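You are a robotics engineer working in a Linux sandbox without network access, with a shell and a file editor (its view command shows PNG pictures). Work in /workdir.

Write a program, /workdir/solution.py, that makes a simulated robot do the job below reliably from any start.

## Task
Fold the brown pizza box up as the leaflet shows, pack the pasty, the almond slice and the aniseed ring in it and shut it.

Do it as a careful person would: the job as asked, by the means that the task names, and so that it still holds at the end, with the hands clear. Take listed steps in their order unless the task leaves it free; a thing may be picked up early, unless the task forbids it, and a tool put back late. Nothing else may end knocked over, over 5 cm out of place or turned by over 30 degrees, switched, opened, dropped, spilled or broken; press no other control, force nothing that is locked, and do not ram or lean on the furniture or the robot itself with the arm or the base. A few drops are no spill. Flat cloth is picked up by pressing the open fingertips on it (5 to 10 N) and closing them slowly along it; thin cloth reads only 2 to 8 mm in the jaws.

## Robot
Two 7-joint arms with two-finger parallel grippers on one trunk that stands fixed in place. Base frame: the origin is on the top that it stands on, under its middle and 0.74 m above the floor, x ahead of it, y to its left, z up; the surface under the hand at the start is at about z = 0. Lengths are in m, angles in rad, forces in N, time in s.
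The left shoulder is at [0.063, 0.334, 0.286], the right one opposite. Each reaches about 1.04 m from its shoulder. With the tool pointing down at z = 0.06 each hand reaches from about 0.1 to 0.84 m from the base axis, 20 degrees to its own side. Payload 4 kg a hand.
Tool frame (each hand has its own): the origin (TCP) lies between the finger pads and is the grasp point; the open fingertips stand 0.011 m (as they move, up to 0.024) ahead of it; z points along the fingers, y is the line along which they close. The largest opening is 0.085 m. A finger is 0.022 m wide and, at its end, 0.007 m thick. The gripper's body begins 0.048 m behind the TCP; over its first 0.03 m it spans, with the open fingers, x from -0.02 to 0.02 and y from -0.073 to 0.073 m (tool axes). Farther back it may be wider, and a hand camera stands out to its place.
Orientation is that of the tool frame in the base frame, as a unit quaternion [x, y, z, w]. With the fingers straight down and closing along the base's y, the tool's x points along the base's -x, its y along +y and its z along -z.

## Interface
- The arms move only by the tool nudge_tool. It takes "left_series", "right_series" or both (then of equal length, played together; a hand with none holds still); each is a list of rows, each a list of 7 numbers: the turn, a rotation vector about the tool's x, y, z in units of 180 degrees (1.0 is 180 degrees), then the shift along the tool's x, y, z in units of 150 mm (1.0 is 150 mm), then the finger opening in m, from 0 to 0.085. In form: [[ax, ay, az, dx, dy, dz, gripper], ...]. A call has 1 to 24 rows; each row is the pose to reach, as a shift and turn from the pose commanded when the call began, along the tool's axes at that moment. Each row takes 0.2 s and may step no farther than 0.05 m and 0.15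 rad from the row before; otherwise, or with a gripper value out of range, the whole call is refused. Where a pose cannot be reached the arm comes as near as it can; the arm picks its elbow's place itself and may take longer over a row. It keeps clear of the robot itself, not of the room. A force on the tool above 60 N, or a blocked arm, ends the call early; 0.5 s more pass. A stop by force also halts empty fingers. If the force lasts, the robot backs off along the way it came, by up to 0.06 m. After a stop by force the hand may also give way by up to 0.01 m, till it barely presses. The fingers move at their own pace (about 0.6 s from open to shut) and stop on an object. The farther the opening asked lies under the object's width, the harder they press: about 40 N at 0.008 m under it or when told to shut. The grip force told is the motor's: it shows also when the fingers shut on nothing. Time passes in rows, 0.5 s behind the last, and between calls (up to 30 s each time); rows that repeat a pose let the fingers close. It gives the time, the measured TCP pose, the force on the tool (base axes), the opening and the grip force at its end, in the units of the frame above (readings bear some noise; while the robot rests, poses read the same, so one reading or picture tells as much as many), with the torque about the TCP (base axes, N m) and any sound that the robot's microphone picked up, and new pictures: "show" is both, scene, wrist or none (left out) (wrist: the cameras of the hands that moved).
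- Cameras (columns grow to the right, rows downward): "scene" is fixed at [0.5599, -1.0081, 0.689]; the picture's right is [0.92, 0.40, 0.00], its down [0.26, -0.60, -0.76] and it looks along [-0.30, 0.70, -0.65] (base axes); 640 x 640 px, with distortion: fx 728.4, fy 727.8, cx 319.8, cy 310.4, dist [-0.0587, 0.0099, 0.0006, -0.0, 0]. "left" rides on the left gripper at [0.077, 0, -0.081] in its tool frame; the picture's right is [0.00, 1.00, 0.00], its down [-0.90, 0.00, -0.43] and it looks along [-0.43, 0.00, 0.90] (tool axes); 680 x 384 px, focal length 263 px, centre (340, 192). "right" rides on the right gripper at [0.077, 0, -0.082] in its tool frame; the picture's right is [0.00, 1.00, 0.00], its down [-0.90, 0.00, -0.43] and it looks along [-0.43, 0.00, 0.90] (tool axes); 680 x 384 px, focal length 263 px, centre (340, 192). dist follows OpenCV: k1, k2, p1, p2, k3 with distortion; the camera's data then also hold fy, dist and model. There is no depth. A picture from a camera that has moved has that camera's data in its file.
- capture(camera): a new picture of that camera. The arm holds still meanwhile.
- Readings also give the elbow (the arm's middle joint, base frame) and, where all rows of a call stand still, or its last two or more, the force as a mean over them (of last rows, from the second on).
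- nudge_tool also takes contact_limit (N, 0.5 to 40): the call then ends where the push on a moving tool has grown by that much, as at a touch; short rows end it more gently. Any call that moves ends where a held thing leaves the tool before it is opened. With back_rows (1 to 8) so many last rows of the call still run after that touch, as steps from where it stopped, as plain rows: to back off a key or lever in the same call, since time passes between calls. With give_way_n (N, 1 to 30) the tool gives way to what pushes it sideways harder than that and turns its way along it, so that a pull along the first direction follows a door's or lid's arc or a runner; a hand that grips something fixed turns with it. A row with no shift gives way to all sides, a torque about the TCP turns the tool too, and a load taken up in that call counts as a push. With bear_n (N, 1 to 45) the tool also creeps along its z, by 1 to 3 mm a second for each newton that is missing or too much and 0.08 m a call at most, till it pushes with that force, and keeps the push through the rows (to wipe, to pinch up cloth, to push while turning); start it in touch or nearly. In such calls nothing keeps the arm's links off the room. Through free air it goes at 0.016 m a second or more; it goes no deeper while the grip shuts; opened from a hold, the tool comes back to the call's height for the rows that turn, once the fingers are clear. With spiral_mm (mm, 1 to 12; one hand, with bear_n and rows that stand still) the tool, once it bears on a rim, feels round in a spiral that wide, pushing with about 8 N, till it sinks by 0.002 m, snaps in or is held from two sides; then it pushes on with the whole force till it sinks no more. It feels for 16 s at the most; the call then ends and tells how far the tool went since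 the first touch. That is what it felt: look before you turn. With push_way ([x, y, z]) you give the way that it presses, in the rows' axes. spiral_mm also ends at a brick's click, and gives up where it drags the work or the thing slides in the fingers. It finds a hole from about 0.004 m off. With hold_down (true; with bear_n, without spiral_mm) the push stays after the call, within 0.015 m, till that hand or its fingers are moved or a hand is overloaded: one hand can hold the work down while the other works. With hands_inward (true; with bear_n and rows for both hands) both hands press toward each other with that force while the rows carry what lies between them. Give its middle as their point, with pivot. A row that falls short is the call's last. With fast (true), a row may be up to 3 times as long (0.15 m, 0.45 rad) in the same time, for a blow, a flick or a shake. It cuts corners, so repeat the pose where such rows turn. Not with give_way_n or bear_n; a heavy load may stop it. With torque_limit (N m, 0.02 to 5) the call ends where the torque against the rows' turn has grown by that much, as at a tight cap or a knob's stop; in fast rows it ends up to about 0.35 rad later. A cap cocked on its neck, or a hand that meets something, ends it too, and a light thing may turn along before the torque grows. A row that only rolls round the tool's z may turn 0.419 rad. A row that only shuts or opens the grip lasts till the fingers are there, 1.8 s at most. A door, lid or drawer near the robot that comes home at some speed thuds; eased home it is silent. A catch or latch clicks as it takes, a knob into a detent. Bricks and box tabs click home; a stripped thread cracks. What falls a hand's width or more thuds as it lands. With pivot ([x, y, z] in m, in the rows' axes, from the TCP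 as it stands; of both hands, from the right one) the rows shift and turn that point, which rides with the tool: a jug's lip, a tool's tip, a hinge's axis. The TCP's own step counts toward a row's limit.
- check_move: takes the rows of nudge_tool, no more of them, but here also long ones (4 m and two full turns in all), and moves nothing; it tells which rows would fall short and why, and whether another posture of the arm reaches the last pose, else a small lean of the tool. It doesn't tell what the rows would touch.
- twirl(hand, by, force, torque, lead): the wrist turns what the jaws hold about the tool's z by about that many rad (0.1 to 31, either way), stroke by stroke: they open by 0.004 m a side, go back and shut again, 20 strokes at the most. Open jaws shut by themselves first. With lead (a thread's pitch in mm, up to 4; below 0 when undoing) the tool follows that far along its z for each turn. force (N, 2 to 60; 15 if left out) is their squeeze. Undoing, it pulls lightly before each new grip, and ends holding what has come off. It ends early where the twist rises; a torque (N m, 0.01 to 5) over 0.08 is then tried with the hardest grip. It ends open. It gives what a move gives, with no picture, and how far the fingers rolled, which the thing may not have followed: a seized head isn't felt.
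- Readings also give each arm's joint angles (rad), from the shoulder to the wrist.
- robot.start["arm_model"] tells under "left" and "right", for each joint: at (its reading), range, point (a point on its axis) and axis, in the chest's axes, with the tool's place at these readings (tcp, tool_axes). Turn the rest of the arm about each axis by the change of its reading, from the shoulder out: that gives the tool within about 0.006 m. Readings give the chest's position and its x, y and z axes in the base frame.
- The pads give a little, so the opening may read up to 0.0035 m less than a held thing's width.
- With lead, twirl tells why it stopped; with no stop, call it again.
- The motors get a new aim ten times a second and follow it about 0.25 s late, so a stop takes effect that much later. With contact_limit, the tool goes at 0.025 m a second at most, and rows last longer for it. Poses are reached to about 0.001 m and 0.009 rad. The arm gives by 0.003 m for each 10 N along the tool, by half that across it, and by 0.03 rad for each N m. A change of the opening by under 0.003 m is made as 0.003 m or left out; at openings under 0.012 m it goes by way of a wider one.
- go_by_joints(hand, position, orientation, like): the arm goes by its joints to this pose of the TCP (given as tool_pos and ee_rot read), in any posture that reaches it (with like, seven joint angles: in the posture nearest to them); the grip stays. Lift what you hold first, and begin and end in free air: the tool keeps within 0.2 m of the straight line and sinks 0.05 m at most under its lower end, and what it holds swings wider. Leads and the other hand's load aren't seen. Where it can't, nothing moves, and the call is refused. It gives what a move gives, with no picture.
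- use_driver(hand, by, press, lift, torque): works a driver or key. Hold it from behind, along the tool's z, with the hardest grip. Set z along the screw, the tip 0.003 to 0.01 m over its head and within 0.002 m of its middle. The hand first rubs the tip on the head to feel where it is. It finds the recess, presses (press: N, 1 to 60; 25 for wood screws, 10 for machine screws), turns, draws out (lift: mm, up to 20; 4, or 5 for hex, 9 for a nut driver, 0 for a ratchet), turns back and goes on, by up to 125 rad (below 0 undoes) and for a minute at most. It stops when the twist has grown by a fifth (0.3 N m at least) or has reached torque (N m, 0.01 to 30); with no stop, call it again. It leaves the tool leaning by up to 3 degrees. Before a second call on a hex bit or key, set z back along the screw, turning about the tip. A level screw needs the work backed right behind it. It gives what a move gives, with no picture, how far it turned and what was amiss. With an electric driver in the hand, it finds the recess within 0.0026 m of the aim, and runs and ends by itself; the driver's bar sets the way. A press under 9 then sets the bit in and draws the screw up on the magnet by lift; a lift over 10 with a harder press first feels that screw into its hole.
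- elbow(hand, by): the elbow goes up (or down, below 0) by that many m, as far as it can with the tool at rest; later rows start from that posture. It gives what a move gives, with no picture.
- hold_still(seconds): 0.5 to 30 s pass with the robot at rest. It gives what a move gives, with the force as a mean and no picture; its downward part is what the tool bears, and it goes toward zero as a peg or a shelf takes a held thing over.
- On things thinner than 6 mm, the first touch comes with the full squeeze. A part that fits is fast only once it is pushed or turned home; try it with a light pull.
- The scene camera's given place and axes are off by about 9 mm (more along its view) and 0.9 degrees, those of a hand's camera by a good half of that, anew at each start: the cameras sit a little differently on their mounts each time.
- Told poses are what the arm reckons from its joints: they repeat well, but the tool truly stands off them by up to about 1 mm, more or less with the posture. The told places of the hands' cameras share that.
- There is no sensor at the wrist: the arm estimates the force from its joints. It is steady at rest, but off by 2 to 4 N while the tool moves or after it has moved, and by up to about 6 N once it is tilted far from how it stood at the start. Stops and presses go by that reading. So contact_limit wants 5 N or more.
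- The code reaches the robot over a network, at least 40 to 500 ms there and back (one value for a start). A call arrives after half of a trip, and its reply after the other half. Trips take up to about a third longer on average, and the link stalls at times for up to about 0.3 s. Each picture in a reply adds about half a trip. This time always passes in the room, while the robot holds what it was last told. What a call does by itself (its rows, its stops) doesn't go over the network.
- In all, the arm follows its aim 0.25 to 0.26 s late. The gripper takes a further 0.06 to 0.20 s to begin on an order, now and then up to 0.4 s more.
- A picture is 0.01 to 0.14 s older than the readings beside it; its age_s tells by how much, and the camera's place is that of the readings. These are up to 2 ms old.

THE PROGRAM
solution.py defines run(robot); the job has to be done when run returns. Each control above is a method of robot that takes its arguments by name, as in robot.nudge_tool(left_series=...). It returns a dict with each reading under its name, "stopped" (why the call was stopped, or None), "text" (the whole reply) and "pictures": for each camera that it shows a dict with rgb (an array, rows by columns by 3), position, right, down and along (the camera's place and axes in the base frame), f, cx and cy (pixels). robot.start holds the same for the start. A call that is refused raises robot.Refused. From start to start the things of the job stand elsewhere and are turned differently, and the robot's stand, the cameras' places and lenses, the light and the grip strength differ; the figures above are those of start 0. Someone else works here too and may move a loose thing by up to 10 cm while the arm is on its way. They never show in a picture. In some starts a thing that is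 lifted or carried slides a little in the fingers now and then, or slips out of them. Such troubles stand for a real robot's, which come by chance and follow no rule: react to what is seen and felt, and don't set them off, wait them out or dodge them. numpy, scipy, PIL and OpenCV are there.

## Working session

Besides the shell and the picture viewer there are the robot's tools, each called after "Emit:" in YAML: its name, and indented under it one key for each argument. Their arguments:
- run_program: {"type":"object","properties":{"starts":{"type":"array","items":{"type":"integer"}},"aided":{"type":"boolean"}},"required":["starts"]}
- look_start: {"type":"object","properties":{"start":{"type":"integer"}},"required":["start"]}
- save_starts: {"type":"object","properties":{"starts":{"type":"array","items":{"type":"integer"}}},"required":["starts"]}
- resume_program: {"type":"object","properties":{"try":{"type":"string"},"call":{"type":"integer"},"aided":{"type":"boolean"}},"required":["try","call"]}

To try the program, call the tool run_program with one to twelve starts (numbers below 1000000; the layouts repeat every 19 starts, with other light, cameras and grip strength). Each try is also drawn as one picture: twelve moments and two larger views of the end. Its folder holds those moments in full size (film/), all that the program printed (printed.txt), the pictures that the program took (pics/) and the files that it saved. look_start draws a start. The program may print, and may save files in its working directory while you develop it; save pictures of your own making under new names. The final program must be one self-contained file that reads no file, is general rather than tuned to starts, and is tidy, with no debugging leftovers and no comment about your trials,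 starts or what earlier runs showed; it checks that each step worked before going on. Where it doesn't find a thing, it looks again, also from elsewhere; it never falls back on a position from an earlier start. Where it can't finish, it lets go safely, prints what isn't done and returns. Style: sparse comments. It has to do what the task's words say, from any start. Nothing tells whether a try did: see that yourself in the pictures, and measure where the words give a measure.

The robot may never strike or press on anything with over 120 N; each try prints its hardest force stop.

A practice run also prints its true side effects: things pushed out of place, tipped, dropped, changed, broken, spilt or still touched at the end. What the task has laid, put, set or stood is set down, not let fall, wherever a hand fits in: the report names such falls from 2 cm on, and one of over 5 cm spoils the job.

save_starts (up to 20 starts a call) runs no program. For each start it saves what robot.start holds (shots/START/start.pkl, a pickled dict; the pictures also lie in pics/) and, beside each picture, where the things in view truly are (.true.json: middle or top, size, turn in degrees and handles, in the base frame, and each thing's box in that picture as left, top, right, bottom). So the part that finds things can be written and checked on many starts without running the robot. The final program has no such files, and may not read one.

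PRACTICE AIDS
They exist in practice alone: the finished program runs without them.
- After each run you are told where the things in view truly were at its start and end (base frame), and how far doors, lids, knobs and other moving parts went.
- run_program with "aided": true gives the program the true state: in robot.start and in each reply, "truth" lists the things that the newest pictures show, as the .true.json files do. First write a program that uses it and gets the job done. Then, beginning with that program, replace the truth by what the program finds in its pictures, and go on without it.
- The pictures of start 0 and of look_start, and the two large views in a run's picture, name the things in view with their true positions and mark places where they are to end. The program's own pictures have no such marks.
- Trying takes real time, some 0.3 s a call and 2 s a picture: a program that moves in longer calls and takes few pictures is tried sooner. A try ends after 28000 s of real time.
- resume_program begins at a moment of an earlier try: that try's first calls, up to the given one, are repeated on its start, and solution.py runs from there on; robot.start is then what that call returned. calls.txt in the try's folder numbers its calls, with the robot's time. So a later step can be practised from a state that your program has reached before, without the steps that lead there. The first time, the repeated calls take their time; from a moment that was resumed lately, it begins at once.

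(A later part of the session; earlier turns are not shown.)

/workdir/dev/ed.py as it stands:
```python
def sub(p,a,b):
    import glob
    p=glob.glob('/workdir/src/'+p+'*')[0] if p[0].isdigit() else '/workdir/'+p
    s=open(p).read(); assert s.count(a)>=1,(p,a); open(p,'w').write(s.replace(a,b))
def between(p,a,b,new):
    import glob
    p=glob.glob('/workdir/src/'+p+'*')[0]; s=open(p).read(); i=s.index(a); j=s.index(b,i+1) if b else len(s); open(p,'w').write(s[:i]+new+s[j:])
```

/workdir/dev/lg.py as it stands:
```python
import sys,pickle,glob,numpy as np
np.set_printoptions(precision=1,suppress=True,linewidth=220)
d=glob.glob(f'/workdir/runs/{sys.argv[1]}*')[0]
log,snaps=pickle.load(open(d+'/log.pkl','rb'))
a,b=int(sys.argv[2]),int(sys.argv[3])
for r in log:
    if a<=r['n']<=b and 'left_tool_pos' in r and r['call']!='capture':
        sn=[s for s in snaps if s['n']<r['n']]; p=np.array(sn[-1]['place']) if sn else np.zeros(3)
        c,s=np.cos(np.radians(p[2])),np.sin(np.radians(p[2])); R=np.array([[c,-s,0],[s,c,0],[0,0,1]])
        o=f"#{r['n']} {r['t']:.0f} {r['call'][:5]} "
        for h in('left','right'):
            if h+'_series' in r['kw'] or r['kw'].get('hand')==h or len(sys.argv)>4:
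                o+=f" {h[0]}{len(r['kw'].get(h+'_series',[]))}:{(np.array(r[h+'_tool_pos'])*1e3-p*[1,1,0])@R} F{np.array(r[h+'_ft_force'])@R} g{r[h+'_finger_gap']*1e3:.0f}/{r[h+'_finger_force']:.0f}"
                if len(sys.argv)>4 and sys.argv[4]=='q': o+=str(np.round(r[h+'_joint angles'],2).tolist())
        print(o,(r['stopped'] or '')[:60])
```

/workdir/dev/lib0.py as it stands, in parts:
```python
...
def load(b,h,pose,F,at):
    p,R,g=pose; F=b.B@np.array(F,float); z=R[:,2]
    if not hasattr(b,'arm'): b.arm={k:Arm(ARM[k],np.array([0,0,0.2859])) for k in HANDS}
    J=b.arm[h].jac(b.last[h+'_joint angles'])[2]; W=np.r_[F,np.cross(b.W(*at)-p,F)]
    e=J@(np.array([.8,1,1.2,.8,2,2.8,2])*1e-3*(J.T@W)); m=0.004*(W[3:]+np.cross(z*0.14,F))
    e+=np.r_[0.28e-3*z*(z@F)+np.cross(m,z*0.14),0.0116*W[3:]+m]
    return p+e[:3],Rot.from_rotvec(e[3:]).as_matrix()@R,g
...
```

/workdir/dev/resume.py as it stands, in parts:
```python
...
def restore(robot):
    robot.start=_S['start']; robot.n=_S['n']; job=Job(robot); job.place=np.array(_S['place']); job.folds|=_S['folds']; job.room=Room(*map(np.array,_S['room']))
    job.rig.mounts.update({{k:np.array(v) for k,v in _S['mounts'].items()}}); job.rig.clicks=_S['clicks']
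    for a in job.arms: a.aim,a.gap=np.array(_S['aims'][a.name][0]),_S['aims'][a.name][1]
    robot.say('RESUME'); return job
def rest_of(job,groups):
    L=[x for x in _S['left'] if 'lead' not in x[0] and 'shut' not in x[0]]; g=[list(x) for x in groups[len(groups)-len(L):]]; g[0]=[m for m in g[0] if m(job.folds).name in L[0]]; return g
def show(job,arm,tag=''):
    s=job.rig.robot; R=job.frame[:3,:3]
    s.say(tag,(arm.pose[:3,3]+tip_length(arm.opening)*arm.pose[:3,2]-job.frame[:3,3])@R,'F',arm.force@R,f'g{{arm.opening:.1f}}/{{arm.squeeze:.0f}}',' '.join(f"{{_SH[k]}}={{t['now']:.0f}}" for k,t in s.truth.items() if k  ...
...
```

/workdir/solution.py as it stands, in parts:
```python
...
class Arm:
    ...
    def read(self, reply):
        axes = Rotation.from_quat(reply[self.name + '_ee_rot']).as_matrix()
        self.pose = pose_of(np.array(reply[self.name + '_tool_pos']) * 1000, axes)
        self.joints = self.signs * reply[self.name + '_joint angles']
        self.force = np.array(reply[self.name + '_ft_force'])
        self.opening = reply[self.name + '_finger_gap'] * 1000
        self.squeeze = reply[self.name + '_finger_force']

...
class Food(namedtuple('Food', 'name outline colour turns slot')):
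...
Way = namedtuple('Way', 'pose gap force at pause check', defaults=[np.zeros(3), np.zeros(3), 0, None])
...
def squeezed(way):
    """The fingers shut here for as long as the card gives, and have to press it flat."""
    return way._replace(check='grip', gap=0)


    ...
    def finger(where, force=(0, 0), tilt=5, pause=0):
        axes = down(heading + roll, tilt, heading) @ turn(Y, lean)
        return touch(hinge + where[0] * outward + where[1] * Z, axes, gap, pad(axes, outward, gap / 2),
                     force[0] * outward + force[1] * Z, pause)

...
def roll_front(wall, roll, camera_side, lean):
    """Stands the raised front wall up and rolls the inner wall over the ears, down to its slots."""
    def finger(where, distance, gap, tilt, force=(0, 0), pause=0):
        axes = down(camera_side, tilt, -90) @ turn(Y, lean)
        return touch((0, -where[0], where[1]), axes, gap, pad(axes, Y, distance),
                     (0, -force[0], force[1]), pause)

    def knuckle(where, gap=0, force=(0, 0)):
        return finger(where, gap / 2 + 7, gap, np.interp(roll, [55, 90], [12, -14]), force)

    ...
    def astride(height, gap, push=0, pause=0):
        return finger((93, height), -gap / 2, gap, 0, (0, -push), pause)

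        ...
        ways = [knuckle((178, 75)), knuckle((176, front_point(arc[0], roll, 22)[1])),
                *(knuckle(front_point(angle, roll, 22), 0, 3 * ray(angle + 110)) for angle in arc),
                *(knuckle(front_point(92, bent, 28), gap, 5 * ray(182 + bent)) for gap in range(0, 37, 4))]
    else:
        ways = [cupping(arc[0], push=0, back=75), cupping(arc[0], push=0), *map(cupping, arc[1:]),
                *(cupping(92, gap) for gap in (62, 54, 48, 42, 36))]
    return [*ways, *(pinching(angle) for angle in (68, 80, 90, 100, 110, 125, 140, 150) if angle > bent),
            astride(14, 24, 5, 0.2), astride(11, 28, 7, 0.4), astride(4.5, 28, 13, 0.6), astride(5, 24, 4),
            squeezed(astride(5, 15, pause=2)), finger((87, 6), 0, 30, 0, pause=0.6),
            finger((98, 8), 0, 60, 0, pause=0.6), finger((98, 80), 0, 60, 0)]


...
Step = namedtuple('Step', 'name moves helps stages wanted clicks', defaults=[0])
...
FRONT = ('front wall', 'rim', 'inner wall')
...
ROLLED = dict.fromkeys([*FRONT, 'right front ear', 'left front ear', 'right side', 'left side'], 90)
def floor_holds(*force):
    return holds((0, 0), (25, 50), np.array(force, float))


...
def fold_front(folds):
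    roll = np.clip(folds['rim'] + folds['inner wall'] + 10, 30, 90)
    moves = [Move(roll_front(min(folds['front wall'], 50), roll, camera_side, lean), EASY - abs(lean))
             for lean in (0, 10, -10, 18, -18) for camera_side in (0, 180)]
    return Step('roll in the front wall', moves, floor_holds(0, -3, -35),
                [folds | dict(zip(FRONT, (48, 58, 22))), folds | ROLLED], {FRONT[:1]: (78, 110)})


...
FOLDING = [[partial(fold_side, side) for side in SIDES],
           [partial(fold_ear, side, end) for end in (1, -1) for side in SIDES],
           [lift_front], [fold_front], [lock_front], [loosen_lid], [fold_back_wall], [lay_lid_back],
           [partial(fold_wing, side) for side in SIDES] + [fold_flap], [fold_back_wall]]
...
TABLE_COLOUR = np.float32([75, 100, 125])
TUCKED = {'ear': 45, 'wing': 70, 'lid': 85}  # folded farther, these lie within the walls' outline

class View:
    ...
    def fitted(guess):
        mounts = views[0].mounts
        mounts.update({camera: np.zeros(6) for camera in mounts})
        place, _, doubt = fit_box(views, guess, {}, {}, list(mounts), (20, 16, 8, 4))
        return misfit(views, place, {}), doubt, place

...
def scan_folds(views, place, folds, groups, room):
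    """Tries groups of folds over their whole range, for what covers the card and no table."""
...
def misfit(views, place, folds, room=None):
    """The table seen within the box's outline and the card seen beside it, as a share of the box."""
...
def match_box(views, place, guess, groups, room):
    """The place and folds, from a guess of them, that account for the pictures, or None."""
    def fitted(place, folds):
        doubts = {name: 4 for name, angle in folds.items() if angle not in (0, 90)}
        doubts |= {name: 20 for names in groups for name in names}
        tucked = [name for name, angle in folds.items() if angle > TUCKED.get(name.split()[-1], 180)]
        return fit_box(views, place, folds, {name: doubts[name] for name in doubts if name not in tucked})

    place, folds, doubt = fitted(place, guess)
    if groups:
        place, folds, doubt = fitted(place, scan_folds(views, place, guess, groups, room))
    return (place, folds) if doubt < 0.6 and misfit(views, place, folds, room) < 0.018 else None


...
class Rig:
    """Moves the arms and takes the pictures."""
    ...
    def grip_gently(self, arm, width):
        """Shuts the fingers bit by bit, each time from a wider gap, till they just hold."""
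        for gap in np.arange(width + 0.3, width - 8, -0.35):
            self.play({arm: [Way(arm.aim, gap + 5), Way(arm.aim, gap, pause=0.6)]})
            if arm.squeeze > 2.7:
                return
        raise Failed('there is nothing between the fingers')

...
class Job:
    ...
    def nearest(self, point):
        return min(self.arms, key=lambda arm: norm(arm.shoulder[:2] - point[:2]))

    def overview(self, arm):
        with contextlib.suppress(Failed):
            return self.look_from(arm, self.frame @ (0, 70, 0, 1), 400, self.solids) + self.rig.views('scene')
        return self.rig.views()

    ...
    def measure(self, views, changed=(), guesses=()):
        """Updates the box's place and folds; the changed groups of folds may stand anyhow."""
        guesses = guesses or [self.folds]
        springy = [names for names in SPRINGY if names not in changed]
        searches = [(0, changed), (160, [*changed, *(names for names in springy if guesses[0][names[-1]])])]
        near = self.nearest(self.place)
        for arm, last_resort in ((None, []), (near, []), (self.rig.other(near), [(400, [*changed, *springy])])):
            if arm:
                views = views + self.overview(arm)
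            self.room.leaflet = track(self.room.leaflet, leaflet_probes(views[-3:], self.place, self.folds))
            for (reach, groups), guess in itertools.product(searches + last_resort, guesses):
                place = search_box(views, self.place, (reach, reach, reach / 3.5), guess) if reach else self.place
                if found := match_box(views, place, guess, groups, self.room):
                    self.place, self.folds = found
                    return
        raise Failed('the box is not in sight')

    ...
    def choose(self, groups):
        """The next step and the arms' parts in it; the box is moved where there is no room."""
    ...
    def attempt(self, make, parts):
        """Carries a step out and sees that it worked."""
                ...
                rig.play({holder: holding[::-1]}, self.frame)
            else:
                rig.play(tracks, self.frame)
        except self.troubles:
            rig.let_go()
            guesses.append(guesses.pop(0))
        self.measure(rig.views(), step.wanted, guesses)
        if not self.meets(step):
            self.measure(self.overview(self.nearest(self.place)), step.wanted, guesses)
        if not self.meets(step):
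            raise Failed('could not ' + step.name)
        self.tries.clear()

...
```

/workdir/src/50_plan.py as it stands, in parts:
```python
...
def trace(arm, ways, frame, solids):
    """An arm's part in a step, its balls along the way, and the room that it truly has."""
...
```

```bash
cd /workdir; tail -12 runs/057_start29/trace.txt | cut -c1-200; sed -n '/fold in the flap/,$p' runs/057_start28/trace.txt | cut -c1-200
```

```text
#483 1156s     False [197.  -28.7 375. ] err[-0.5  0.1  0.1] bw=47(45) lid=26(28) rw=50(54) lw=54(51)
#483 1156s SLIDE
#496 1191s     pre [197.3 -88.3 357.7] err[-1.7  0.2  0.1] bw=47(45) lid=26(28) rw=54 lw=56(51)
#496 1191s     [197.3 -88.3 357.7] err[-1.7  0.2  0.1] 
#496 1191s STEP lead the wings into the box r:at[126. 142.] tilt32@-59 cam-172 l:at[-125.  141.] tilt22@138 cam4
#504 1215s     pre [198.7 -88.  357.7] err[-0.4  0.4  0.1] bw=46 lid=27 rw=53 lw=53(51)
#509 1224s     False [198.5 -89.2 359.2] err[0.2 0.3 1. ] bw=87 lid=114(63) flap=76(91) rw=67(86) lw=114(86)
#509 1224s   look right 400
#516 1254s     True [196.9 -89.3 358.4] err[-1.3  0.2  0.1] bw=85 lid=63 rw=87 lw=87
#516 1254s STEP press the lid shut l:at[ 0. -5.] tilt0@-180 cam-90
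#521 1265s     pre [197.  -89.7 358.4] err[-1.3 -0.2  0.2] bw=85 lid=63 rw=87 lw=87
#526 1278s     True [197.2 -90.6 358.4] err[-1.  -0.1  0.2] bw=92 lid=91
#295 590s STEP fold in the flap l:at[-35. 342.] tilt13@158 cam-179 r:at[ -0. 175.] tilt38@-90 cam-90 [0.1 8N] [2.4 16N] [0.2 19N] [2.7 6N]
#315 626s     False [ 42.  145.7  82.3] err[-1.5  1.2  0.1] flap=135(93)
#315 626s   look left 400
#321 640s     True [ 41.8 144.5  82.3] err[-1.7 -0.   0. ] flap=99(93)
#321 640s SLIDE
#335 681s     [ 11.5 158.  106.2] err[ 0.5 -1.2  0.1] 
#335 681s STEP crease the right wing l:at[120. 190.] tilt5@-0 cam90 r:at[-30. 235.] tilt38@150 cam150 [-0.0 9N] [1.3 15N] [0.1 16N] [0.6 10N]
#361 769s     True [ 11.3 159.7 106.1] err[ 0.3  0.4 -0. ] flap=126(92) rw=49
#361 769s SLIDE
#361 769s     [ 11.3 159.7 106.1] err[ 0.3  0.4 -0. ] flap=126(92)
#361 769s SLIDE
#361 769s     [ 11.3 159.7 106.1] err[ 0.3  0.4 -0. ] flap=126(92)
#361 769s SLIDE
#379 832s     [ 11.7 158.2 100.2] err[ 0.7 -1.3  0. ] 
#379 832s STEP fold up the back wall r:at[  9. 306.] tilt49@124 cam90 l:at[-13. -43.] tilt38@-120 cam-120
#400 904s     True [  9.8 160.3 100.2] err[-1.7  0.3 -0. ] bw=47 lid=25(28) flap=135(92)
#400 904s PACK
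#400 904s   look right 290 pas1.04e[-4.6  1.2] alm1.98e[-2.3  1.5] ani1.83e[-1.3  1. ]
#406 929s   look right 290 pas1.86e[ 1.2 -0.4] pas1.74e[-0.8  0.1]
#418 958s    grip 35.9 2.8
#424 973s   look left 290 pas1.87e[0.  1.6] alm0.49 alm0.50 ani0.87
#430 986s   look right 290 alm2.00e[-1.6  1.5] ani1.89e[-0.4  1. ] alm1.46e[ 0.3 -0.2]
#446 1026s    grip 36.5 3.4
#453 1043s   look left 290 alm1.99e[-1.9  1. ] ani0.85
#457 1053s   look right 290 ani1.89e[-0.4  1.3] ani1.37e[-2.6  8.4]
#472 1091s    grip 50.9 3.0
#479 1109s   look left 290 ani1.83e[-0.3  0.6]
#483 1122s     False [  9.8 160.3 100.2] err[-1.7  0.3 -0. ] bw=47 lid=25(28) flap=135(92) rw=51 lw=51
#483 1122s SLIDE
#501 1174s     pre [ 339.6 -274.3   95. ] err[0.6 1.2 0.9] bw=41(44) lid=30 rw=46 lw=51
#501 1174s     [ 339.6 -274.3   95. ] err[0.6 1.2 0.9] 
#501 1174s STEP lead the wings into the box l:at[126. 144.] tilt22@42 cam176 r:at[-126.  144.] tilt16@-180 cam0
#509 1188s     pre [ 337.4 -275.9   93.9] err[-1.7 -0.4 -0.1] bw=44 lid=26 flap=142(92) rw=50 lw=47(51)
#514 1197s     True [ 340.6 -275.1   94.1] err[-0.9  0.4 -0.1] bw=83(81) lid=68 flap=143(92) rw=87 lw=87
#514 1197s STEP press the lid shut r:at[ 0. -5.] tilt0@-180 cam0
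#521 1210s     pre [ 340.2 -275.7   94.4] err[-1.3 -0.2  0.2] bw=83(81) lid=68 flap=144(92) rw=87 lw=87
#526 1223s     True [ 340.1 -275.8   94.4] err[-1.4 -0.3  0.2] bw=92 lid=91 flap=144(93)
```

```bash
cd /workdir; grep -n "18.4" runs/057_start*/trace.txt | cut -c1-100; OMP_NUM_THREADS=1 timeout 100 python dev/fd.py 057_start29 410 430 'pasty' | cut -c1-200; cat dev/fd.py; OMP_NUM_THREADS=1 timeout 100 python dev/lg.py 057_start29 410 430 | cut -c1-150
```

```text
runs/057_start29/trace.txt:54:#421 998s    grip 34.8 18.4
runs/057_start30/trace.txt:26:#218 450s     False [ 249.5 -415.8   76.4] err[ 0.5 -0.3 -0.2] fw=51 w
runs/057_start30/trace.txt:27:#218 450s   EXC in attempt Failed('could not roll in the front wall')
410 [ 370.2 -441.   370.2] [-0.6, -0.3, 0.2] 0.0235 0.0 ([0.374, -0.266, 0.023], 99.0) 
412 [ 370.2 -441.1  370.2] [-0.4, -0.4, 0.3] 0.0235 0.1 ([0.374, -0.266, 0.023], 99.0) 
413 [ 370.2 -441.1  370.2] [-0.5, -0.3, 0.4] 0.0235 0.0 ([0.374, -0.266, 0.023], 99.0) 
414 [ 370.2 -441.1  370.2] [-0.7, -0.4, 0.4] 0.0235 0.1 ([0.373, -0.266, 0.023], 99.0) 
415 [ 370.2 -441.   370.2] [-0.6, -0.5, 0.5] 0.0235 0.0 ([0.373, -0.266, 0.023], 100.0) 
416 [ 370.2 -441.1  370.2] [-0.5, -0.2, 0.4] 0.0235 0.0 ([0.373, -0.266, 0.023], 100.0) 
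417 [ 370.2 -441.1  370.2] [-0.8, -0.2, 0.4] 0.0235 0.0 ([0.373, -0.266, 0.023], 100.0) 
418 [ 370.2 -441.1  370.2] [-0.7, -0.4, 0.4] 0.0235 0.0 ([0.373, -0.266, 0.023], 100.0) 
419 [ 370.2 -441.1  370.2] [-0.5, -0.4, 0.3] 0.0235 0.0 ([0.373, -0.266, 0.023], 100.0) 
420 [ 370.2 -441.1  370.2] [-0.6, -0.5, 0.3] 0.0235 0.0 ([0.373, -0.266, 0.023], 100.0) in row 5 (left hand): the held thing left 
421 [ 370.8 -442.   370.3] [-1.0, -0.5, 0.3] 0.0235 0.1 ([0.373, -0.266, 0.023], 100.0) 
422 [ 370.8 -442.   370.2] [-1.0, -0.4, 0.4] 0.0235 0.0 ([0.373, -0.266, 0.058], 100.0) 
423 [ 370.8 -442.   370.2] [-0.9, -0.6, 0.5] 0.0235 0.2 ([0.215, -0.091, 0.058], 26.0) 
424 [ 370.8 -442.   370.2] [-1.0, -0.5, 0.5] 0.0235 0.1 ([0.188, 0.013, 0.058], 15.0) 
425 [ 370.8 -442.   370.2] [-1.0, -0.4, 0.2] 0.0235 0.0 ([0.187, 0.013, 0.014], 15.0) 
426 [ 370.8 -442.   370.2] [-1.0, -0.6, 0.2] 0.0235 0.2 ([0.187, 0.013, 0.014], 15.0) 
427 [ 370.8 -442.   370.2] [-1.1, -0.4, 0.4] 0.0235 0.2 ([0.187, 0.013, 0.014], 15.0) 
428 [ 370.8 -442.   370.2] [-0.8, -0.3, 0.5] 0.0235 0.1 ([0.187, 0.013, 0.014], 15.0) 
429 [ 370.8 -442.   370.2] [-1.0, -0.5, 0.3] 0.0235 0.0 ([0.187, 0.013, 0.014], 15.0) 
import sys,pickle,numpy as np
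np.set_printoptions(precision=1,suppress=True,linewidth=220)
log,snaps=pickle.load(open(f'/workdir/runs/{sys.argv[1]}/log.pkl','rb'))
for l in log:
    if int(sys.argv[2])<=l['n']<=int(sys.argv[3]) and l['call']!='capture':
        t=[v for k,v in l['truth'].items() if k.startswith(sys.argv[4])]
        print(l['n'],np.array(l['right_tool_pos'])*1e3,l['right_ft_force'],l['right_finger_gap'],l['right_finger_force'],t and (t[0]['centre'],t[0]['yaw']),(l['stopped'] or '')[8:50])
#410 973 nudge  l2:[ 109.7 -276.1   58.6] F[ 2.3 -0.4  0.9] g65/0 
#412 980 nudge  l23:[ 109.4 -276.2   38.7] F[ 1.3 -1.7  1.2] g65/0 
#413 982 nudge  l5:[ 109.4 -276.2   38.6] F[ 1.7 -1.7  1.3] g38/0 
#414 985 nudge  l5:[ 109.2 -276.1   37.4] F[ 1.1 -1.1  1.9] g37/0 
#415 987 nudge  l5:[ 109.2 -276.5   38.3] F[ 0.9 -3.1  0.6] g37/0 
#416 989 nudge  l5:[ 109.2 -276.5   38.3] F[ 0.9 -3.   0.7] g37/1 
#417 991 nudge  l5:[ 109.1 -276.4   38.3] F[ 0.7 -3.1  0.7] g36/1 
#418 993 nudge  l5:[ 109.1 -276.4   38.3] F[ 0.8 -3.   0.7] g36/2 
#419 995 nudge  l5:[ 109.  -276.4   38.3] F[ 0.8 -3.   0.6] g36/2 
#420 998 nudge  l5:[ 109.1 -276.5   38.8] F[ 1.2 -2.8  1.2] g34/19 stopped in row 5 (left hand): the held thing left the tool; 
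#421 998 nudge  l1:[ 109.1 -276.5   38.8] F[ 1.1 -2.5  2.4] g34/18 r1:[  61.2 -444.2  370.3] F[-1.1 -0.2  0.3] g24/0 
#422 1000 nudge  l3:[ 109.  -276.5   73. ] F[ 0.1 -0.5 -0.7] g34/18 
#423 1005 nudge  l24:[  0.  -65.2  73.9] F[ 1.7 -1.2 -0.5] g34/19 
#424 1008 nudge  l7:[ 0.5 43.2 73.6] F[-0.6 -1.7 -0.5] g34/18 
#425 1009 nudge  l3:[ 0.2 42.7 29.7] F[ 2.4 -0.2  1.7] g34/18 
#426 1010 nudge  l1:[ 0.2 42.7 29.6] F[ 2.2 -0.2  1.5] g47/0 
#427 1012 nudge  l3:[-0.3 43.4 98.2] F[ 2.9 -1.1 -0.4] g47/0 
#428 1015 go_by  l0:[-22.7  45.1 191.5] F[ 2.8 -0.2 -3.5] g47/0 
#429 1016 nudge  l1:[-22.7  45.1 191.4] F[ 2.8 -0.3 -3.5] g85/0 
```

```bash
cd /workdir; cat > /tmp/c.py <<'E'
import pickle,glob,re,numpy as np
for d in sorted(glob.glob('/workdir/runs/05[457]_*')):
    try: log,snaps=pickle.load(open(d+'/log.pkl','rb'))
    except Exception: continue
    for l in open(d+'/trace.txt'):
        if '  grip ' in l:
            n=int(l.split()[0][1:]); R=[r for r in log if n-9<=r['n']<=n and r['call']=='nudge_tool']
            h=min(('left','right'),key=lambda h:R[-1][h+'_tool_pos'][2])
            if max(r[h+'_finger_force'] for r in R)>4.5:
                print(d[-11:],n,' '.join(f"{r['kw'].get(h+'_series',[[0]*7])[-1][6]*1e3:.1f}>{r[h+'_finger_gap']*1e3:.1f}/{r[h+'_finger_force']}{'!' if r['stopped'] else ''}" for r in R))
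E
OMP_NUM_THREADS=1 timeout 100 python /tmp/c.py
```

```text
054_start10 426 65.0>64.7/0.1 37.3>36.8/0.2 36.9>37.2/0.0 36.6>37.2/0.0 36.2>36.8/0.6 35.9>36.4/1.3 35.5>36.4/2.5 35.2>36.4/1.7 34.8>36.0/2.6 34.5>36.0/4.7
/055_start2 377 65.0>65.3/0.1 65.0>65.3/0.1 65.0>65.3/0.1 37.3>37.2/0.0 37.0>37.2/0.0 36.6>37.2/0.1 36.2>36.7/1.7 35.9>36.7/0.8 35.5>35.5/5.5
055_start20 408 80.0>80.0/0.0 52.3>52.8/2.0 51.9>52.8/1.8 51.6>52.8/2.3 51.2>52.8/2.3 50.9>52.5/8.1! 50.9>52.5/2.3! 50.9>52.5/1.9 50.5>52.5/4.7! 50.5>51.9/3.5
055_start22 593 80.0>80.4/0.1 80.0>80.4/0.1 80.0>80.4/0.2 52.3>52.8/1.2 51.9>52.8/2.3 51.6>52.4/2.7 51.2>52.4/2.2 50.9>52.0/5.0
057_start17 505 80.0>80.4/0.1 52.3>53.3/1.7 51.9>52.8/1.7 51.6>52.8/2.2! 51.6>52.8/1.9 51.2>52.3/5.8! 51.2>52.8/1.9! 51.2>52.3/1.8 50.9>52.1/3.8
057_start25 407 49.5>50.4/1.7 49.1>50.1/2.4 48.8>50.1/1.7! 48.8>50.1/1.8 48.4>49.1/2.8! 48.4>49.1/2.7 48.1>49.1/2.7 47.7>49.1/1.9! 47.7>49.7/7.1! 47.7>48.8/4.1
057_start29 421 65.0>65.3/0.0 37.3>37.5/0.1 37.0>37.2/0.3 36.6>36.7/0.1 36.2>36.7/0.8 35.9>36.5/1.3 35.5>36.5/1.7 35.2>36.5/2.1 34.8>34.5/19.0! 34.8>34.5/18.4
```

```bash
cd /workdir; cat > /tmp/c.py <<'E'
import pickle,glob,re,numpy as np
log,snaps=pickle.load(open('/workdir/runs/057_start29/log.pkl','rb'))
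for r in log:
    if r['n'] in (413,426): print(r['truth'].get('pasty'))
    if r['n'] in (420,421): print(r['text'][:400].replace('\n',' | '), [round(x[6]*1e3,1) for x in r['kw']['left_series']])
E
OMP_NUM_THREADS=1 timeout 100 python /tmp/c.py; cat src/50_plan.py
```

```text
{'name': 'pasty', 'centre': [0.374, -0.266, 0.023], 'size': [0.084, 0.037, 0.022], 'yaw': 99.0, 'tilt': 0, 'foot_top_z': [0.012, 0.034], 'n': 413}
t: 997.5 | left_tool_pos: [0.3738, -0.2677, 0.0388] | left_ee_rot: [0.767, -0.642, -0.002, 0.001] | left_ft_force: [1.9, -2.4, 1.2] | left_mean force: [1.77, -2.73, 0.87] | left_moment: [0.57, 0.15, 0.2] | left_finger_gap: 0.0345 | left_finger_force: 19.0 | left_joint angles: [1.079, 1.141, -0.014, 0.796, 0.01, 1.206, 0.307] | left_elbow: [0.2449, -0.005, 0.461] | right_tool_pos: [0.3702, -0.4411, 0.3702] | right_ee_ro [39.8, 34.8, 34.8, 34.8, 34.8]
t: 998.5 | left_tool_pos: [0.3738, -0.2677, 0.0388] | left_ee_rot: [0.767, -0.642, -0.002, 0.001] | left_ft_force: [1.7, -2.1, 2.4] | left_moment: [0.59, 0.17, 0.2] | left_finger_gap: 0.0345 | left_finger_force: 18.4 | left_joint angles: [1.079, 1.141, -0.014, 0.796, 0.01, 1.206, 0.305] | left_elbow: [0.2449, -0.005, 0.461] | right_tool_pos: [0.3708, -0.442, 0.3703] | right_ee_rot: [0.985, -0.17, 0.001, 0.001] | right_ [34.8]
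{'name': 'pasty', 'centre': [0.187, 0.013, 0.014], 'size': [0.084, 0.037, 0.022], 'yaw': 15.0, 'tilt': 0, 'foot_top_z': [0.003, 0.025], 'n': 426}
# ---------------------------------------------------------------- planning

Part = namedtuple('Part', 'arm ways joints number', defaults=[0])
CHANCE = np.random.default_rng(0)
TWIST_MERIT = (800, 1200, 1800), (EASY, 6, 0)  # by N mm; a great twist turns the held box


class Room:
    """The table and what stands on it."""

    def __init__(self, table, board, leaflet):
        self.table, self.board, self.leaflet = table, board, leaflet
        self.edges = spatial.ConvexHull(table).equations
        heading = leaflet[2] + wrap(cv2.minAreaRect(np.float32(table))[2] - leaflet[2], 45)
        back = max((table @ ray(heading + 90)).max(), leaflet[:2] @ ray(heading + 90) + 96)
        self.wall = Solid(on_table([*(back + 500) * ray(heading + 90), heading]), (3000, 500, 3000))

    @property
    def things(self):
        return [board_solid(self.board), leaflet_solid(self.leaflet), self.wall]

    @property
    def solids(self):
        return self.things + ROBOT_BODY

    def inside(self, points):
        """How far points lie inside the table's edge."""
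        return -(points[..., :2] @ self.edges[:, :2].T + self.edges[:, 2]).max(-1)

    def around(self, card, frames, slack=0):
        """The room round points of the card in some frames; where flat, it passes under the robot."""
        return np.minimum(clearance(carried(frames, card), 0, self.things),
                          clearance(carried(frames, card[card[:, 2] > 6]), -slack, ROBOT_BODY))


def key_ways(ways):
    """The few waypoints that span a move."""
    marks = np.array([np.r_[way.at, way.at - HAND * way.pose[:3, 2]] for way in ways])
    keys = [int(marks[:, 2].argmin())]
    while (distance := norm(marks[:, None] - marks[keys]).min(1)).max() > 45:
        keys.append(int(distance.argmax()))
    return [ways[i] for i in keys]


def move_room(arm, move, frames, room):
    """How many mm an arm has to spare in a move, for each pose of the box."""
    spare = np.full(len(frames), move.merit, np.float32)
    for way in key_ways(move.ways):
        fit = np.flatnonzero(spare > 0)
        if not fit.size:
            break
        joints, left = arm.posture(frames[fit] @ way.pose)
        if way.at[2] < 1:
            left = np.minimum(left, room.inside(carried(frames[fit], way.at[None])[:, 0]) - 8)
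        if (near := left > 0).any():
            left[near] = np.minimum(left[near], clearance(*arm.balls(joints[near], way.gap), room.solids))
        spare[fit] = np.minimum(spare[fit], left)
    return spare


def holds_still(ways):
    return ways[-1].force.any()


def hands_apart(step):
    """The room between the hands for each pair of a move and a help."""
    def balls(ways):
        centres, radii = zip(*(hand_balls(way.pose, way.gap) for way in ways))
        return np.array(centres), radii[0]

    if not holds_still(step.helps[0].ways):
        helps = [balls(move.ways) for move in step.helps]
        return np.array([[apart(own, other).min() for other in helps]
                         for own in (balls(move.ways) for move in step.moves)])
    held = balls([move.ways[-1] for move in step.helps])
    pressed = FLAT_LID if step.helps[0].ways[-1].at[1] > HALF_DEPTH else {}
    raised = [solid for folds in step.stages for solid in box_solids(folds | pressed) if solid.pose[2, 3] > 8]
    free = 3 * clearance(*held, raised) + 6
    pivots = np.array([move.ways[-1].at for move in step.helps])
    twists = [np.max([abs(np.cross(way.at - pivots, way.force)[:, 2]) for way in move.ways], 0) for move in step.moves]
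    return np.array([np.min([free, np.interp(twist, *TWIST_MERIT),
                             *(apart(held, hand_balls(way.pose, way.gap)) for way in key_ways(move.ways))], 0)
                     for move, twist in zip(step.moves, twists)])


def step_room(step, arms, frames, room):
    """The room for a step by working arm, move, help and pose of the box."""
    edges = np.array([box_edges(folds) for folds in step.stages])
    card = np.float32(2 * room.around(np.vstack(edges[:, edges[..., 2].max(0) > 6]), frames) + 4)
    between = np.float32(hands_apart(step) if step.helps else np.full((len(step.moves), 1), EASY))
    spare = np.zeros((2, *between.shape, len(frames)), np.float32)
    for i, arm in enumerate(arms):
        moves = np.minimum([move_room(arm, move, frames, room) for move in step.moves], card)
        fit = moves.max(0) > 0
        for j in np.flatnonzero(between.max(0) > 0):
            helps = move_room(arms[1 - i], step.helps[j], frames[fit], room) if step.helps else EASY
            spare[i, :, j][:, fit] = np.minimum(np.minimum(moves[:, fit], helps), between[:, j, None])
    return spare


def trace(arm, ways, frame, solids):
    """An arm's part in a step, its balls along the way, and the room that it truly has."""
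    poses = [frame @ way.pose for way in ways]
    passed = arm.follow(arm.posture(poses[0])[0], poses)
    centres, radii = zip(*(arm.balls(joints, way.gap) for joints, way in zip(passed, ways)))
    balls = np.array(centres), radii[0]
    return Part(arm, ways, passed), balls, np.minimum(joint_room(passed), clearance(*balls, solids))


def plan_step(step, arms, frame, room, least):
    """The parts of the arms in a step, or None where it leaves too little room."""
    def travel(arm, moves):
        firsts = frame @ np.array([move.ways[0].pose for move in moves] or [np.eye(4)])
        return abs(arm.posture(firsts)[0] - arm.joints).max(1) * bool(moves)

    @cache
    def traced(i, helping, k):
        part, *rest = trace(arms[i], (step.helps if helping else step.moves)[k].ways, frame, room.solids)
        return part._replace(number=k), *rest

    spare = step_room(step, arms, frame[None], room)[..., 0]
    cost = 1.5 * np.array([travel(arms[i], step.moves)[:, None] + travel(arms[1 - i], step.helps) for i in (0, 1)])
    best, plan = -np.inf, None
    for i, m, h in sorted(np.argwhere(spare >= least).tolist(), key=lambda at: (cost - spare)[tuple(at)]):
        if spare[i, m, h] - cost[i, m, h] <= best:
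            break
        parts, balls, left = zip(*[traced(i, False, m)] + [traced(1 - i, True, h) for _ in step.helps[:1]])
        left = min(spare[i, m, h], *map(min, left))
        if step.helps:
            others = balls[1][0][[0, -1], None] if holds_still(parts[1].ways) else balls[1][0]
            left = min(left, apart(balls[0], (others, balls[1][1])).min() + 3)
        if left >= least - 3 and left - cost[i, m, h] > best:
            best, plan = left - cost[i, m, h], parts
    return plan


def slides_from(place, folds, room):
    """A grid of places, the cost of sliding the box to each, and each one's forerunner."""
    grid = grid_around(place, (420, 750, 96), (15, 15, 6))
    places = grid.reshape(-1, 3)
    start, points = len(places) // 2, box_edges(folds)
    spare = room.inside(places) - 90
    for some in np.array_split(np.union1d(np.flatnonzero(spare > 0), start), 20):
        spare[some] = np.minimum(spare[some], room.around(points, on_table(places[some]), 5))
    free = spare >= min(3, spare[start])
    toll = 1 + np.maximum(12 - spare, 0) / 2
    number = np.pad(np.where(free, np.arange(len(places)), -1).reshape(grid.shape[:3]), 1, constant_values=-1)
    links = np.hstack([[number.ravel(), np.roll(number, shift, (0, 1, 2)).ravel()]
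                       for shift in itertools.product((-1, 0, 1), repeat=3) if shift > (0, 0, 0)])
    a, b = links[:, links.min(0) >= 0]
    lengths = norm((places[a] - places[b]) * [1, 1, 2.5]) * (toll[a] + toll[b]) / 2
    cost, before = sparse.csgraph.dijkstra(sparse.csr_matrix((lengths, (a, b)), (len(places),) * 2),
                                           False, start, True)
    return places, np.where(spare > 5, cost, np.inf), before


def way_to(end, before):
    way = [end]
    while before[way[-1]] >= 0:
        way.append(before[way[-1]])
    return way[::-1]


def plan_hold(places, folds, arms, room):
    """The hold on a wall that takes the box through most of some places, and through how many."""
    walls = [((side * 86, y), 90) for side, name in SIDES.items() for y in (0, 50, -50) if folds[name + ' side'] > 75]
    walls += [((x, -88), 0) for x in (0, 45, -45) if folds['inner wall'] > 75]
    grips = [Move(grip_wall(at, down(side + flip) @ turn(Y, lean)), EASY - abs(lean) / 5)
             for at, side in walls for flip in (0, 180) for lean in (0, 20, -20, 35, -35)]
    raised = [solid for solid in box_solids(folds) if solid.pose[2, 3] > 45]
    frames, options = on_table(places), []
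    for arm, grip in itertools.product(arms, grips):
        if all(clearance(*hand_balls(way.pose, way.gap), raised) > 8 for way in grip.ways):
            spare = np.minimum.accumulate(move_room(arm, grip, frames, room))
            options += [(int((spare > 4).sum()), spare[spare > 4][-1], arm, grip)] if spare[1] > 4 else []
    best = 1, np.inf, None
    for count, spare, arm, grip in sorted(options, key=lambda option: option[:2], reverse=True)[:12]:
        above, grasp = grip.ways
        ways = [moved(above, frames[0]), *(moved(grasp, frame) for frame in frames[:count])]
        part, _, left = trace(arm, ways, np.eye(4), room.solids)
        count = int((np.minimum.accumulate(left) > 2).sum()) - 1
        spare = min(spare, left[:count + 1].min(initial=EASY)) - abs(part.joints[0] - arm.joints).max()
        best = max(best, (count, spare, part), key=lambda option: option[:2])
    return best[2], best[0]


def plan_slide(merit, suits, place, folds, arms, room):
    """The way to a place of great merit that suits and that the hands can take the box to, or None."""
    def can_slide(way):
        part, count = plan_hold(way, folds, arms, room)
        return part and (count == len(way) or can_slide(way[count - 1:]))

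    places, cost, before = slides_from(place, folds, room)
    picks = np.argsort(CHANCE.random(len(cost)) * (60 + cost) ** 1.5)[:min(1500, np.isfinite(cost).sum())]
    worth = merit(places[picks]) - cost[picks] / 80
    for end in picks[np.argsort(-worth)[:min(40, np.isfinite(worth).sum())]]:
        way = places[way_to(end, before)]
        if len(way) > 1 and suits(places[end]) and can_slide(way):
            return way
    return None


def room_ahead(groups, folds, arms, room, least, places):
    """The merit of places, by how many of the next steps have room there and how much."""
    done, tightest = np.zeros(len(places)), np.full(len(places), float(EASY))
    alive = np.arange(len(places))
    for group in groups:
        if not alive.size:
            break
        whole = np.ones(len(alive), bool)
        for make in group:
            step = make(folds)
            folds = step.stages[-1]
            spare = step_room(step, arms, on_table(places[alive]), room).max((0, 1, 2))
            fit = spare >= least
            done[alive[fit]] += 1
            tightest[alive[fit]] = np.minimum(tightest[alive], spare)[fit]
            whole &= fit
        alive = alive[whole]
    return np.where(done > 0, tightest + 4 * done, -np.inf)


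def finger_prints(gap, thickness):
    """Points round the two fingers."""
    return np.vstack([rectangle(11, thickness / 2, 9, 5) + side * (gap + thickness) / 2 * Y for side in (-1, 1)])


def room_beside(points, foods):
    """How far the nearest of some points is from the pastries at their places."""
    least = np.full(points.shape[:-2], np.inf)
    for food, place in foods.items():
        edges = spatial.ConvexHull(carried(on_table(place), food.outline(0))[:, :2]).equations
        least = np.minimum(least, (points[..., :2] @ edges[:, :2].T + edges[:, 2]).max(-1).min(-1))
    return least


def free_slot(food, angle, packed):
    """Where in the box the hand has room to lay a pastry down, as near to its own spot as can be."""
    spots = grid_around((0, 4, 0), (60, 60, 90), (3, 3, 90)).reshape(-1, 3)
    points = carried(on_table(spots), np.vstack([
        *(food.outline(0) @ turn(Z, angle + flip) for flip in (0, 180)), finger_prints(food.width(angle) + 8, 12)]))
    spare = np.minimum(room_beside(points, packed), 79 - abs(points[..., :2] - (0, 4)).max((1, 2)))
    crosswise = np.where(spots[:, 2], food.width(angle + 90) + 5, food.width(angle))
    return spots[(40 * np.minimum(spare, 3) - norm(spots[:, :2] - food.slot) - crosswise).argmax()]


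def grips_on(food, loose):
    """The roomiest turns and openings with which the fingertips fit round a pastry."""
    others = {other: place for other, place in loose.items() if other != food}
    for extra in (28, 20, 14, 10, 7):
        gaps = {angle: food.width(angle) + extra for angle in food.turns}
        if grips := [(angle, gap) for angle, gap in gaps.items() if gap <= 85 and extra / 3 < room_beside(
                carried(on_table(loose[food] + (0, 0, angle)), finger_prints(gap, 7)), others)]:
            return grips
    return []


def plan_carry(food, loose, level, packed, box, arms, solids):
    """An arm's way down to a pastry, low over the box's wall and down to a free spot, or None."""
    def in_box(spot):
        return np.r_[(on_table(box) @ [*spot[:2], 0, 1])[:2], box[2] + spot[2]]

    moves = []
    for angle, gap in grips_on(food, loose):
        start, end = loose[food] + (0, 0, angle), in_box(free_slot(food, angle, packed))
        vias = [in_box((*via, 0)) for via in ((0, -60), (170, -40), (-170, -40), (0, -190), (240, 60), (-240, 60))]
        twists = [wrap(end[2] - start[2] + flip) for flip in (0, 180)]
        moves += [Move(carry_food(start, via, end, twist, lean, level, food.width(angle), gap),
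                       EASY - abs(lean) / 2 - abs(twist) / 60 - norm(np.array([start, end])[:, :2] - via[:2]).sum() / 150)
                  for lean in (0, 12, -12, 24, -24) for via in vias for twist in twists]
    if not moves:
        return None
    spare, load = [], clearance(np.array([[[way.at] for way in move.ways] for move in moves]),
                                norm(food.outline(0)).max(), solids)
    for arm in arms:
        joints, left = arm.posture(np.array([[way.pose for way in move.ways] for move in moves]))
        left = np.min([left, load, clearance(*arm.balls(joints, food.width(0)), solids)], 0).min(1)
        spare.append(np.minimum(left, [max(4, move.merit) for move in moves]))
    for i, m in sorted(np.argwhere(np.array(spare) > 2).tolist(), key=lambda at: -spare[at[0]][at[1]]):
        part, _, left = trace(arms[i], moves[m].ways, np.eye(4), solids)
        if left.min() > 2:
            return part
    return None


def standing(arm, joints, gap):
    return Part(arm, [Way(arm.links(joints)[2], gap)], joints[None])


def rest_room(arm, parts, solids):
    """The room that an arm has at each of its rests while the other plays its parts."""
    balls = arm.balls(arm.rests, 85)
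    return np.min([np.minimum(3 * clearance(*balls, solids), 50),
                   *(apart(balls, part.arm.balls(joints, 85)) for part in parts for joints in part.joints)], 0)


def plan_rest(arm, parts, solids):
    """Where an arm can wait, out of the way of what the other does."""
    free = rest_room(arm, [standing(part.arm, part.arm.joints, 85) for part in parts], solids) > 15
    return standing(arm, arm.rests[(rest_room(arm, parts, solids) + free).argmax()], arm.gap)


def plan_route(arm, goal, gap, solids, other):
    """Joint targets that take an arm to a posture through free air, or None."""
    def room_at(joints):
        balls = arm.balls(joints, gap)
        return np.stack([clearance(*balls, solids), apart(balls, other)], -1)

    if room_at(goal)[1] < -4:
        return None
    ends = np.array([arm.joints, goal])
    lifted = np.vstack([arm.posture(shifted(arm.links(ends)[2], rise * Z), ends)[0] for rise in (60, 140, 260)])
    mixed = ends[0] + CHANCE.random((120, 7)) * (ends[1] - ends[0]) + CHANCE.normal(
        [0, -0.25, 0, 0, 0, 0, 0], [0.3, 0.25, 0, 0.35, 0.1, 0.4, 0.1], (120, 7))
    nodes = np.vstack([lifted, arm.rests, mixed])
    nodes = np.vstack([ends, nodes[np.minimum(joint_room(nodes), room_at(nodes).min(1)) > 15]])
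    needed = np.minimum(room_at(nodes) - 2, 15)
    spans = abs(nodes[:, None] - nodes).max(-1) + 0.5
    while len(way := way_to(1, sparse.csgraph.dijkstra(spans, False, 0, True)[1])) > 1:
        for a, b in zip(way, way[1:]):
            if (room_at(np.linspace(nodes[a], nodes[b], int(25 * spans[a, b]))) < needed[[a, b]].min(0)).any():
                spans[a, b] = spans[b, a] = 0
                break
        else:
            return nodes[way[1:]]
    return None
```

```bash
cd /workdir; cat dev/resume.py; echo ----; cat dev/x3.py; echo ----; cat dev/build.sh; sed -n '165,170p;274,279p' runs/057_start30/calls.txt | cut -c1-100; cp -r src /tmp/src_057
```

```text
# resume.py RUN CALL xfile : builds solution.py with restore(robot)->job at that call
exec(open('/workdir/dev/v0.py').read())
import os
log,snaps,_=runlog(sys.argv[1]); n=int(sys.argv[2]); s=[s for s in snaps if s['n']<=n][-1]
d=glob.glob(f'/workdir/runs/{sys.argv[1]}*')[0]; st=pickle.load(open(f"/workdir/shots/{int(d.split('start')[-1])%19}/start.pkl",'rb'))
arms=[Arm(h,st) for h in('left','right')]
for l in log:
    if l['n']>n or l['call']=='capture': continue
    last=l
    for a in arms:
        a.read(l); k=l['kw']
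        if 'aims' in l: a.aim,a.gap=l['aims'][a.name]; continue
        if l['call']=='go_by_joints' and k['hand']==a.name: a.aim=pose_of(np.array(k['position'])*1e3,Rotation.from_quat(k['orientation']).as_matrix())
        if a.name+'_series' in k: r=np.array(k[a.name+'_series'][-1]); a.aim=a.aim@pose_of(r[3:6]*150,Rotation.from_rotvec(r[:3]*np.pi).as_matrix()); a.gap=r[6]*1e3
        if l['stopped']: a.aim=a.pose
J=lambda x: json.loads(json.dumps(x,default=lambda o:o.tolist()))
left=[x for x in snaps if x['n']<=n and 'left' in x][-1]['left']
state=J(dict({k:s[k] for k in('place','folds','mounts','room','clicks','tag')},left=left,n=n,aims={a.name:(a.aim,a.gap) for a in arms},start={k:v for k,v in last.items() if k.startswith(('left_','right_','chest'))}|{'arm_model':st['arm_model']}))
open('/tmp/restore.py','w').write(f'''

_S={state!r}
def restore(robot):
    robot.start=_S['start']; robot.n=_S['n']; job=Job(robot); job.place=np.array(_S['place']); job.folds|=_S['folds']; job.room=Room(*map(np.array,_S['room']))
    job.rig.mounts.update({{k:np.array(v) for k,v in _S['mounts'].items()}}); job.rig.clicks=_S['clicks']
    for a in job.arms: a.aim,a.gap=np.array(_S['aims'][a.name][0]),_S['aims'][a.name][1]
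    robot.say('RESUME'); return job
def rest_of(job,groups):
    L=[x for x in _S['left'] if 'lead' not in x[0] and 'shut' not in x[0]]; g=[list(x) for x in groups[len(groups)-len(L):]]; g[0]=[m for m in g[0] if m(job.folds).name in L[0]]; return g
def show(job,arm,tag=''):
    s=job.rig.robot; R=job.frame[:3,:3]
    s.say(tag,(arm.pose[:3,3]+tip_length(arm.opening)*arm.pose[:3,2]-job.frame[:3,3])@R,'F',arm.force@R,f'g{{arm.opening:.1f}}/{{arm.squeeze:.0f}}',' '.join(f"{{_SH[k]}}={{t['now']:.0f}}" for k,t in s.truth.items() if k in _WATCH and t['n']==s.n))
''')
os.system('sh /workdir/dev/build.sh /tmp/restore.py '+' '.join(sys.argv[3:]))
----
def run(robot):
    job=restore(robot)
    try:
        if 'lead' not in _S['left'][0][0] and 'shut' not in _S['left'][0][0]:
            if _S['tag']!='pack': job.fold(rest_of(job,FOLDING))
            job.pack()
        job.shut()
    finally: job.leave()
----
cd /workdir; cat src/*.py "$@" dev/trace.py > solution.py
165 348.6 s capture
166 348.8 s capture
167 348.9 s capture
168 353.3 s nudge_tool
169 354.8 s go_by_joints
170 355.6 s go_by_joints
274 545.9 s capture
275 546.0 s capture
276 546.1 s capture
277 549.2 s nudge_tool
278 557.8 s go_by_joints
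279 566.4 s go_by_joints
```

```bash
cd /workdir; python - <<'E'
exec(open('/workdir/dev/ed.py').read())
sub('40',"""            squeezed(astride(5, 15, pause=2)), finger((87, 6), 0, 30, 0, pause=0.6),
            finger((98, 8), 0, 60, 0, pause=0.6), finger((98, 80), 0, 60, 0)]
""","""            squeezed(astride(5.5, 15, pause=2)), finger((88, 5), 0, 0, 0, (0, -26), 1.5),
            finger((88, 4), 0, 16, 0, (0, -16), 1), finger((87, 6), 0, 16, 0), finger((87, 6), 0, 30, 0, pause=0.6),
            finger((98, 8), 0, 60, 0, pause=0.6), finger((98, 80), 0, 60, 0)]
""")
sub('40','rolls the inner wall over the ears, down to its slots."""','rolls the inner wall over the ears and rubs its tabs into the slots."""')
sub('40','Stands the raised front wall up and rolls','Stands the raised front wall up, rolls')
sub('45',"""    return Step('roll in the front wall', moves, floor_holds(0, -3, -35),
                [folds | dict(zip(FRONT, (48, 58, 22))), folds | ROLLED], {FRONT[:1]: (78, 110)})
""","""    stages = [folds | dict(zip(FRONT, angles)) for angles in ((48, 58, 22), (52, 50, 64))]
    return Step('roll in the front wall', moves, floor_holds(0, -3, -35),
                [*stages, folds | ROLLED | {'rim': 78, 'inner wall': 100}], {FRONT[:1]: (78, 110)})
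""")
sub('60',"TUCKED = {'ear': 45, 'wing': 70, 'lid': 85}","TUCKED = {'ear': 45, 'wing': 70, 'lid': 85, 'flap': 85}")
sub('60','''    """The place and folds, from a guess of them, that account for the pictures, or None."""''','''    """Fits the box from a guess of its folds, of which some groups may be far off."""''')
sub('60',"""    place, folds, doubt = fitted(place, guess)
    if groups:
        place, folds, doubt = fitted(place, scan_folds(views, place, guess, groups, room))
    return (place, folds) if doubt < 0.6 and misfit(views, place, folds, room) < 0.018 else None
""","""    place, folds, doubt = fitted(place, guess)
    return fitted(place, scan_folds(views, place, guess, groups, room)) if groups else (place, folds, doubt)
""")
sub('80',"""                if found := match_box(views, place, guess, groups, self.room):
                    self.place, self.folds = found
                    return
""","""                place, folds, doubt = match_box(views, place, guess, groups, self.room)
                if misfit(views, place, folds, self.room) < 0.018:
                    if doubt < 0.6:
                        self.place, self.folds = place, folds
                        return
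                    if not arm:
                        break
""")
sub('80',"""            self.measure(self.overview(self.nearest(self.place)), step.wanted, guesses)
""","""            views = self.overview(self.nearest(self.place))
            guesses.sort(key=lambda guess: round(misfit(views, self.place, guess, self.room), 2))
            self.measure(views, step.wanted, guesses)
""")
sub('70',"""            self.play({arm: [Way(arm.aim, gap + 5), Way(arm.aim, gap, pause=0.6)]})
""","""            self.play({arm: [Way(arm.aim, gap + 5, pause=0.6), Way(arm.aim, gap, pause=0.8)]})
""")
E
cat > dev/x6.py <<'E'
_WATCH=('front wall','rim','inner wall')
def run(robot):
    job=restore(robot); P=Rig.play
    def play(r,tracks,frame=np.eye(4),**k):
        (arm,w),*_=tracks.items()
        if len(tracks)==1 and len(w)==6 and w[0].pause==1.5:
            show(job,arm,'squeezed')
            for x in w: P(r,{arm:[x]},frame,**k); show(job,arm,'  ')
        else: P(r,tracks,frame,**k)
    Rig.play=play
    job.attempt(*job.choose(rest_of(job,FOLDING)))
    job.attempt(*job.choose(rest_of(job,FOLDING)[1:]))
E
OMP_NUM_THREADS=1 timeout 100 python dev/resume.py 057_start30 276 dev/x6.py; grep -n "^def run" solution.py
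```

```text
1868:def run(robot):
1893:def run(robot):
1994:def run(robot):
```

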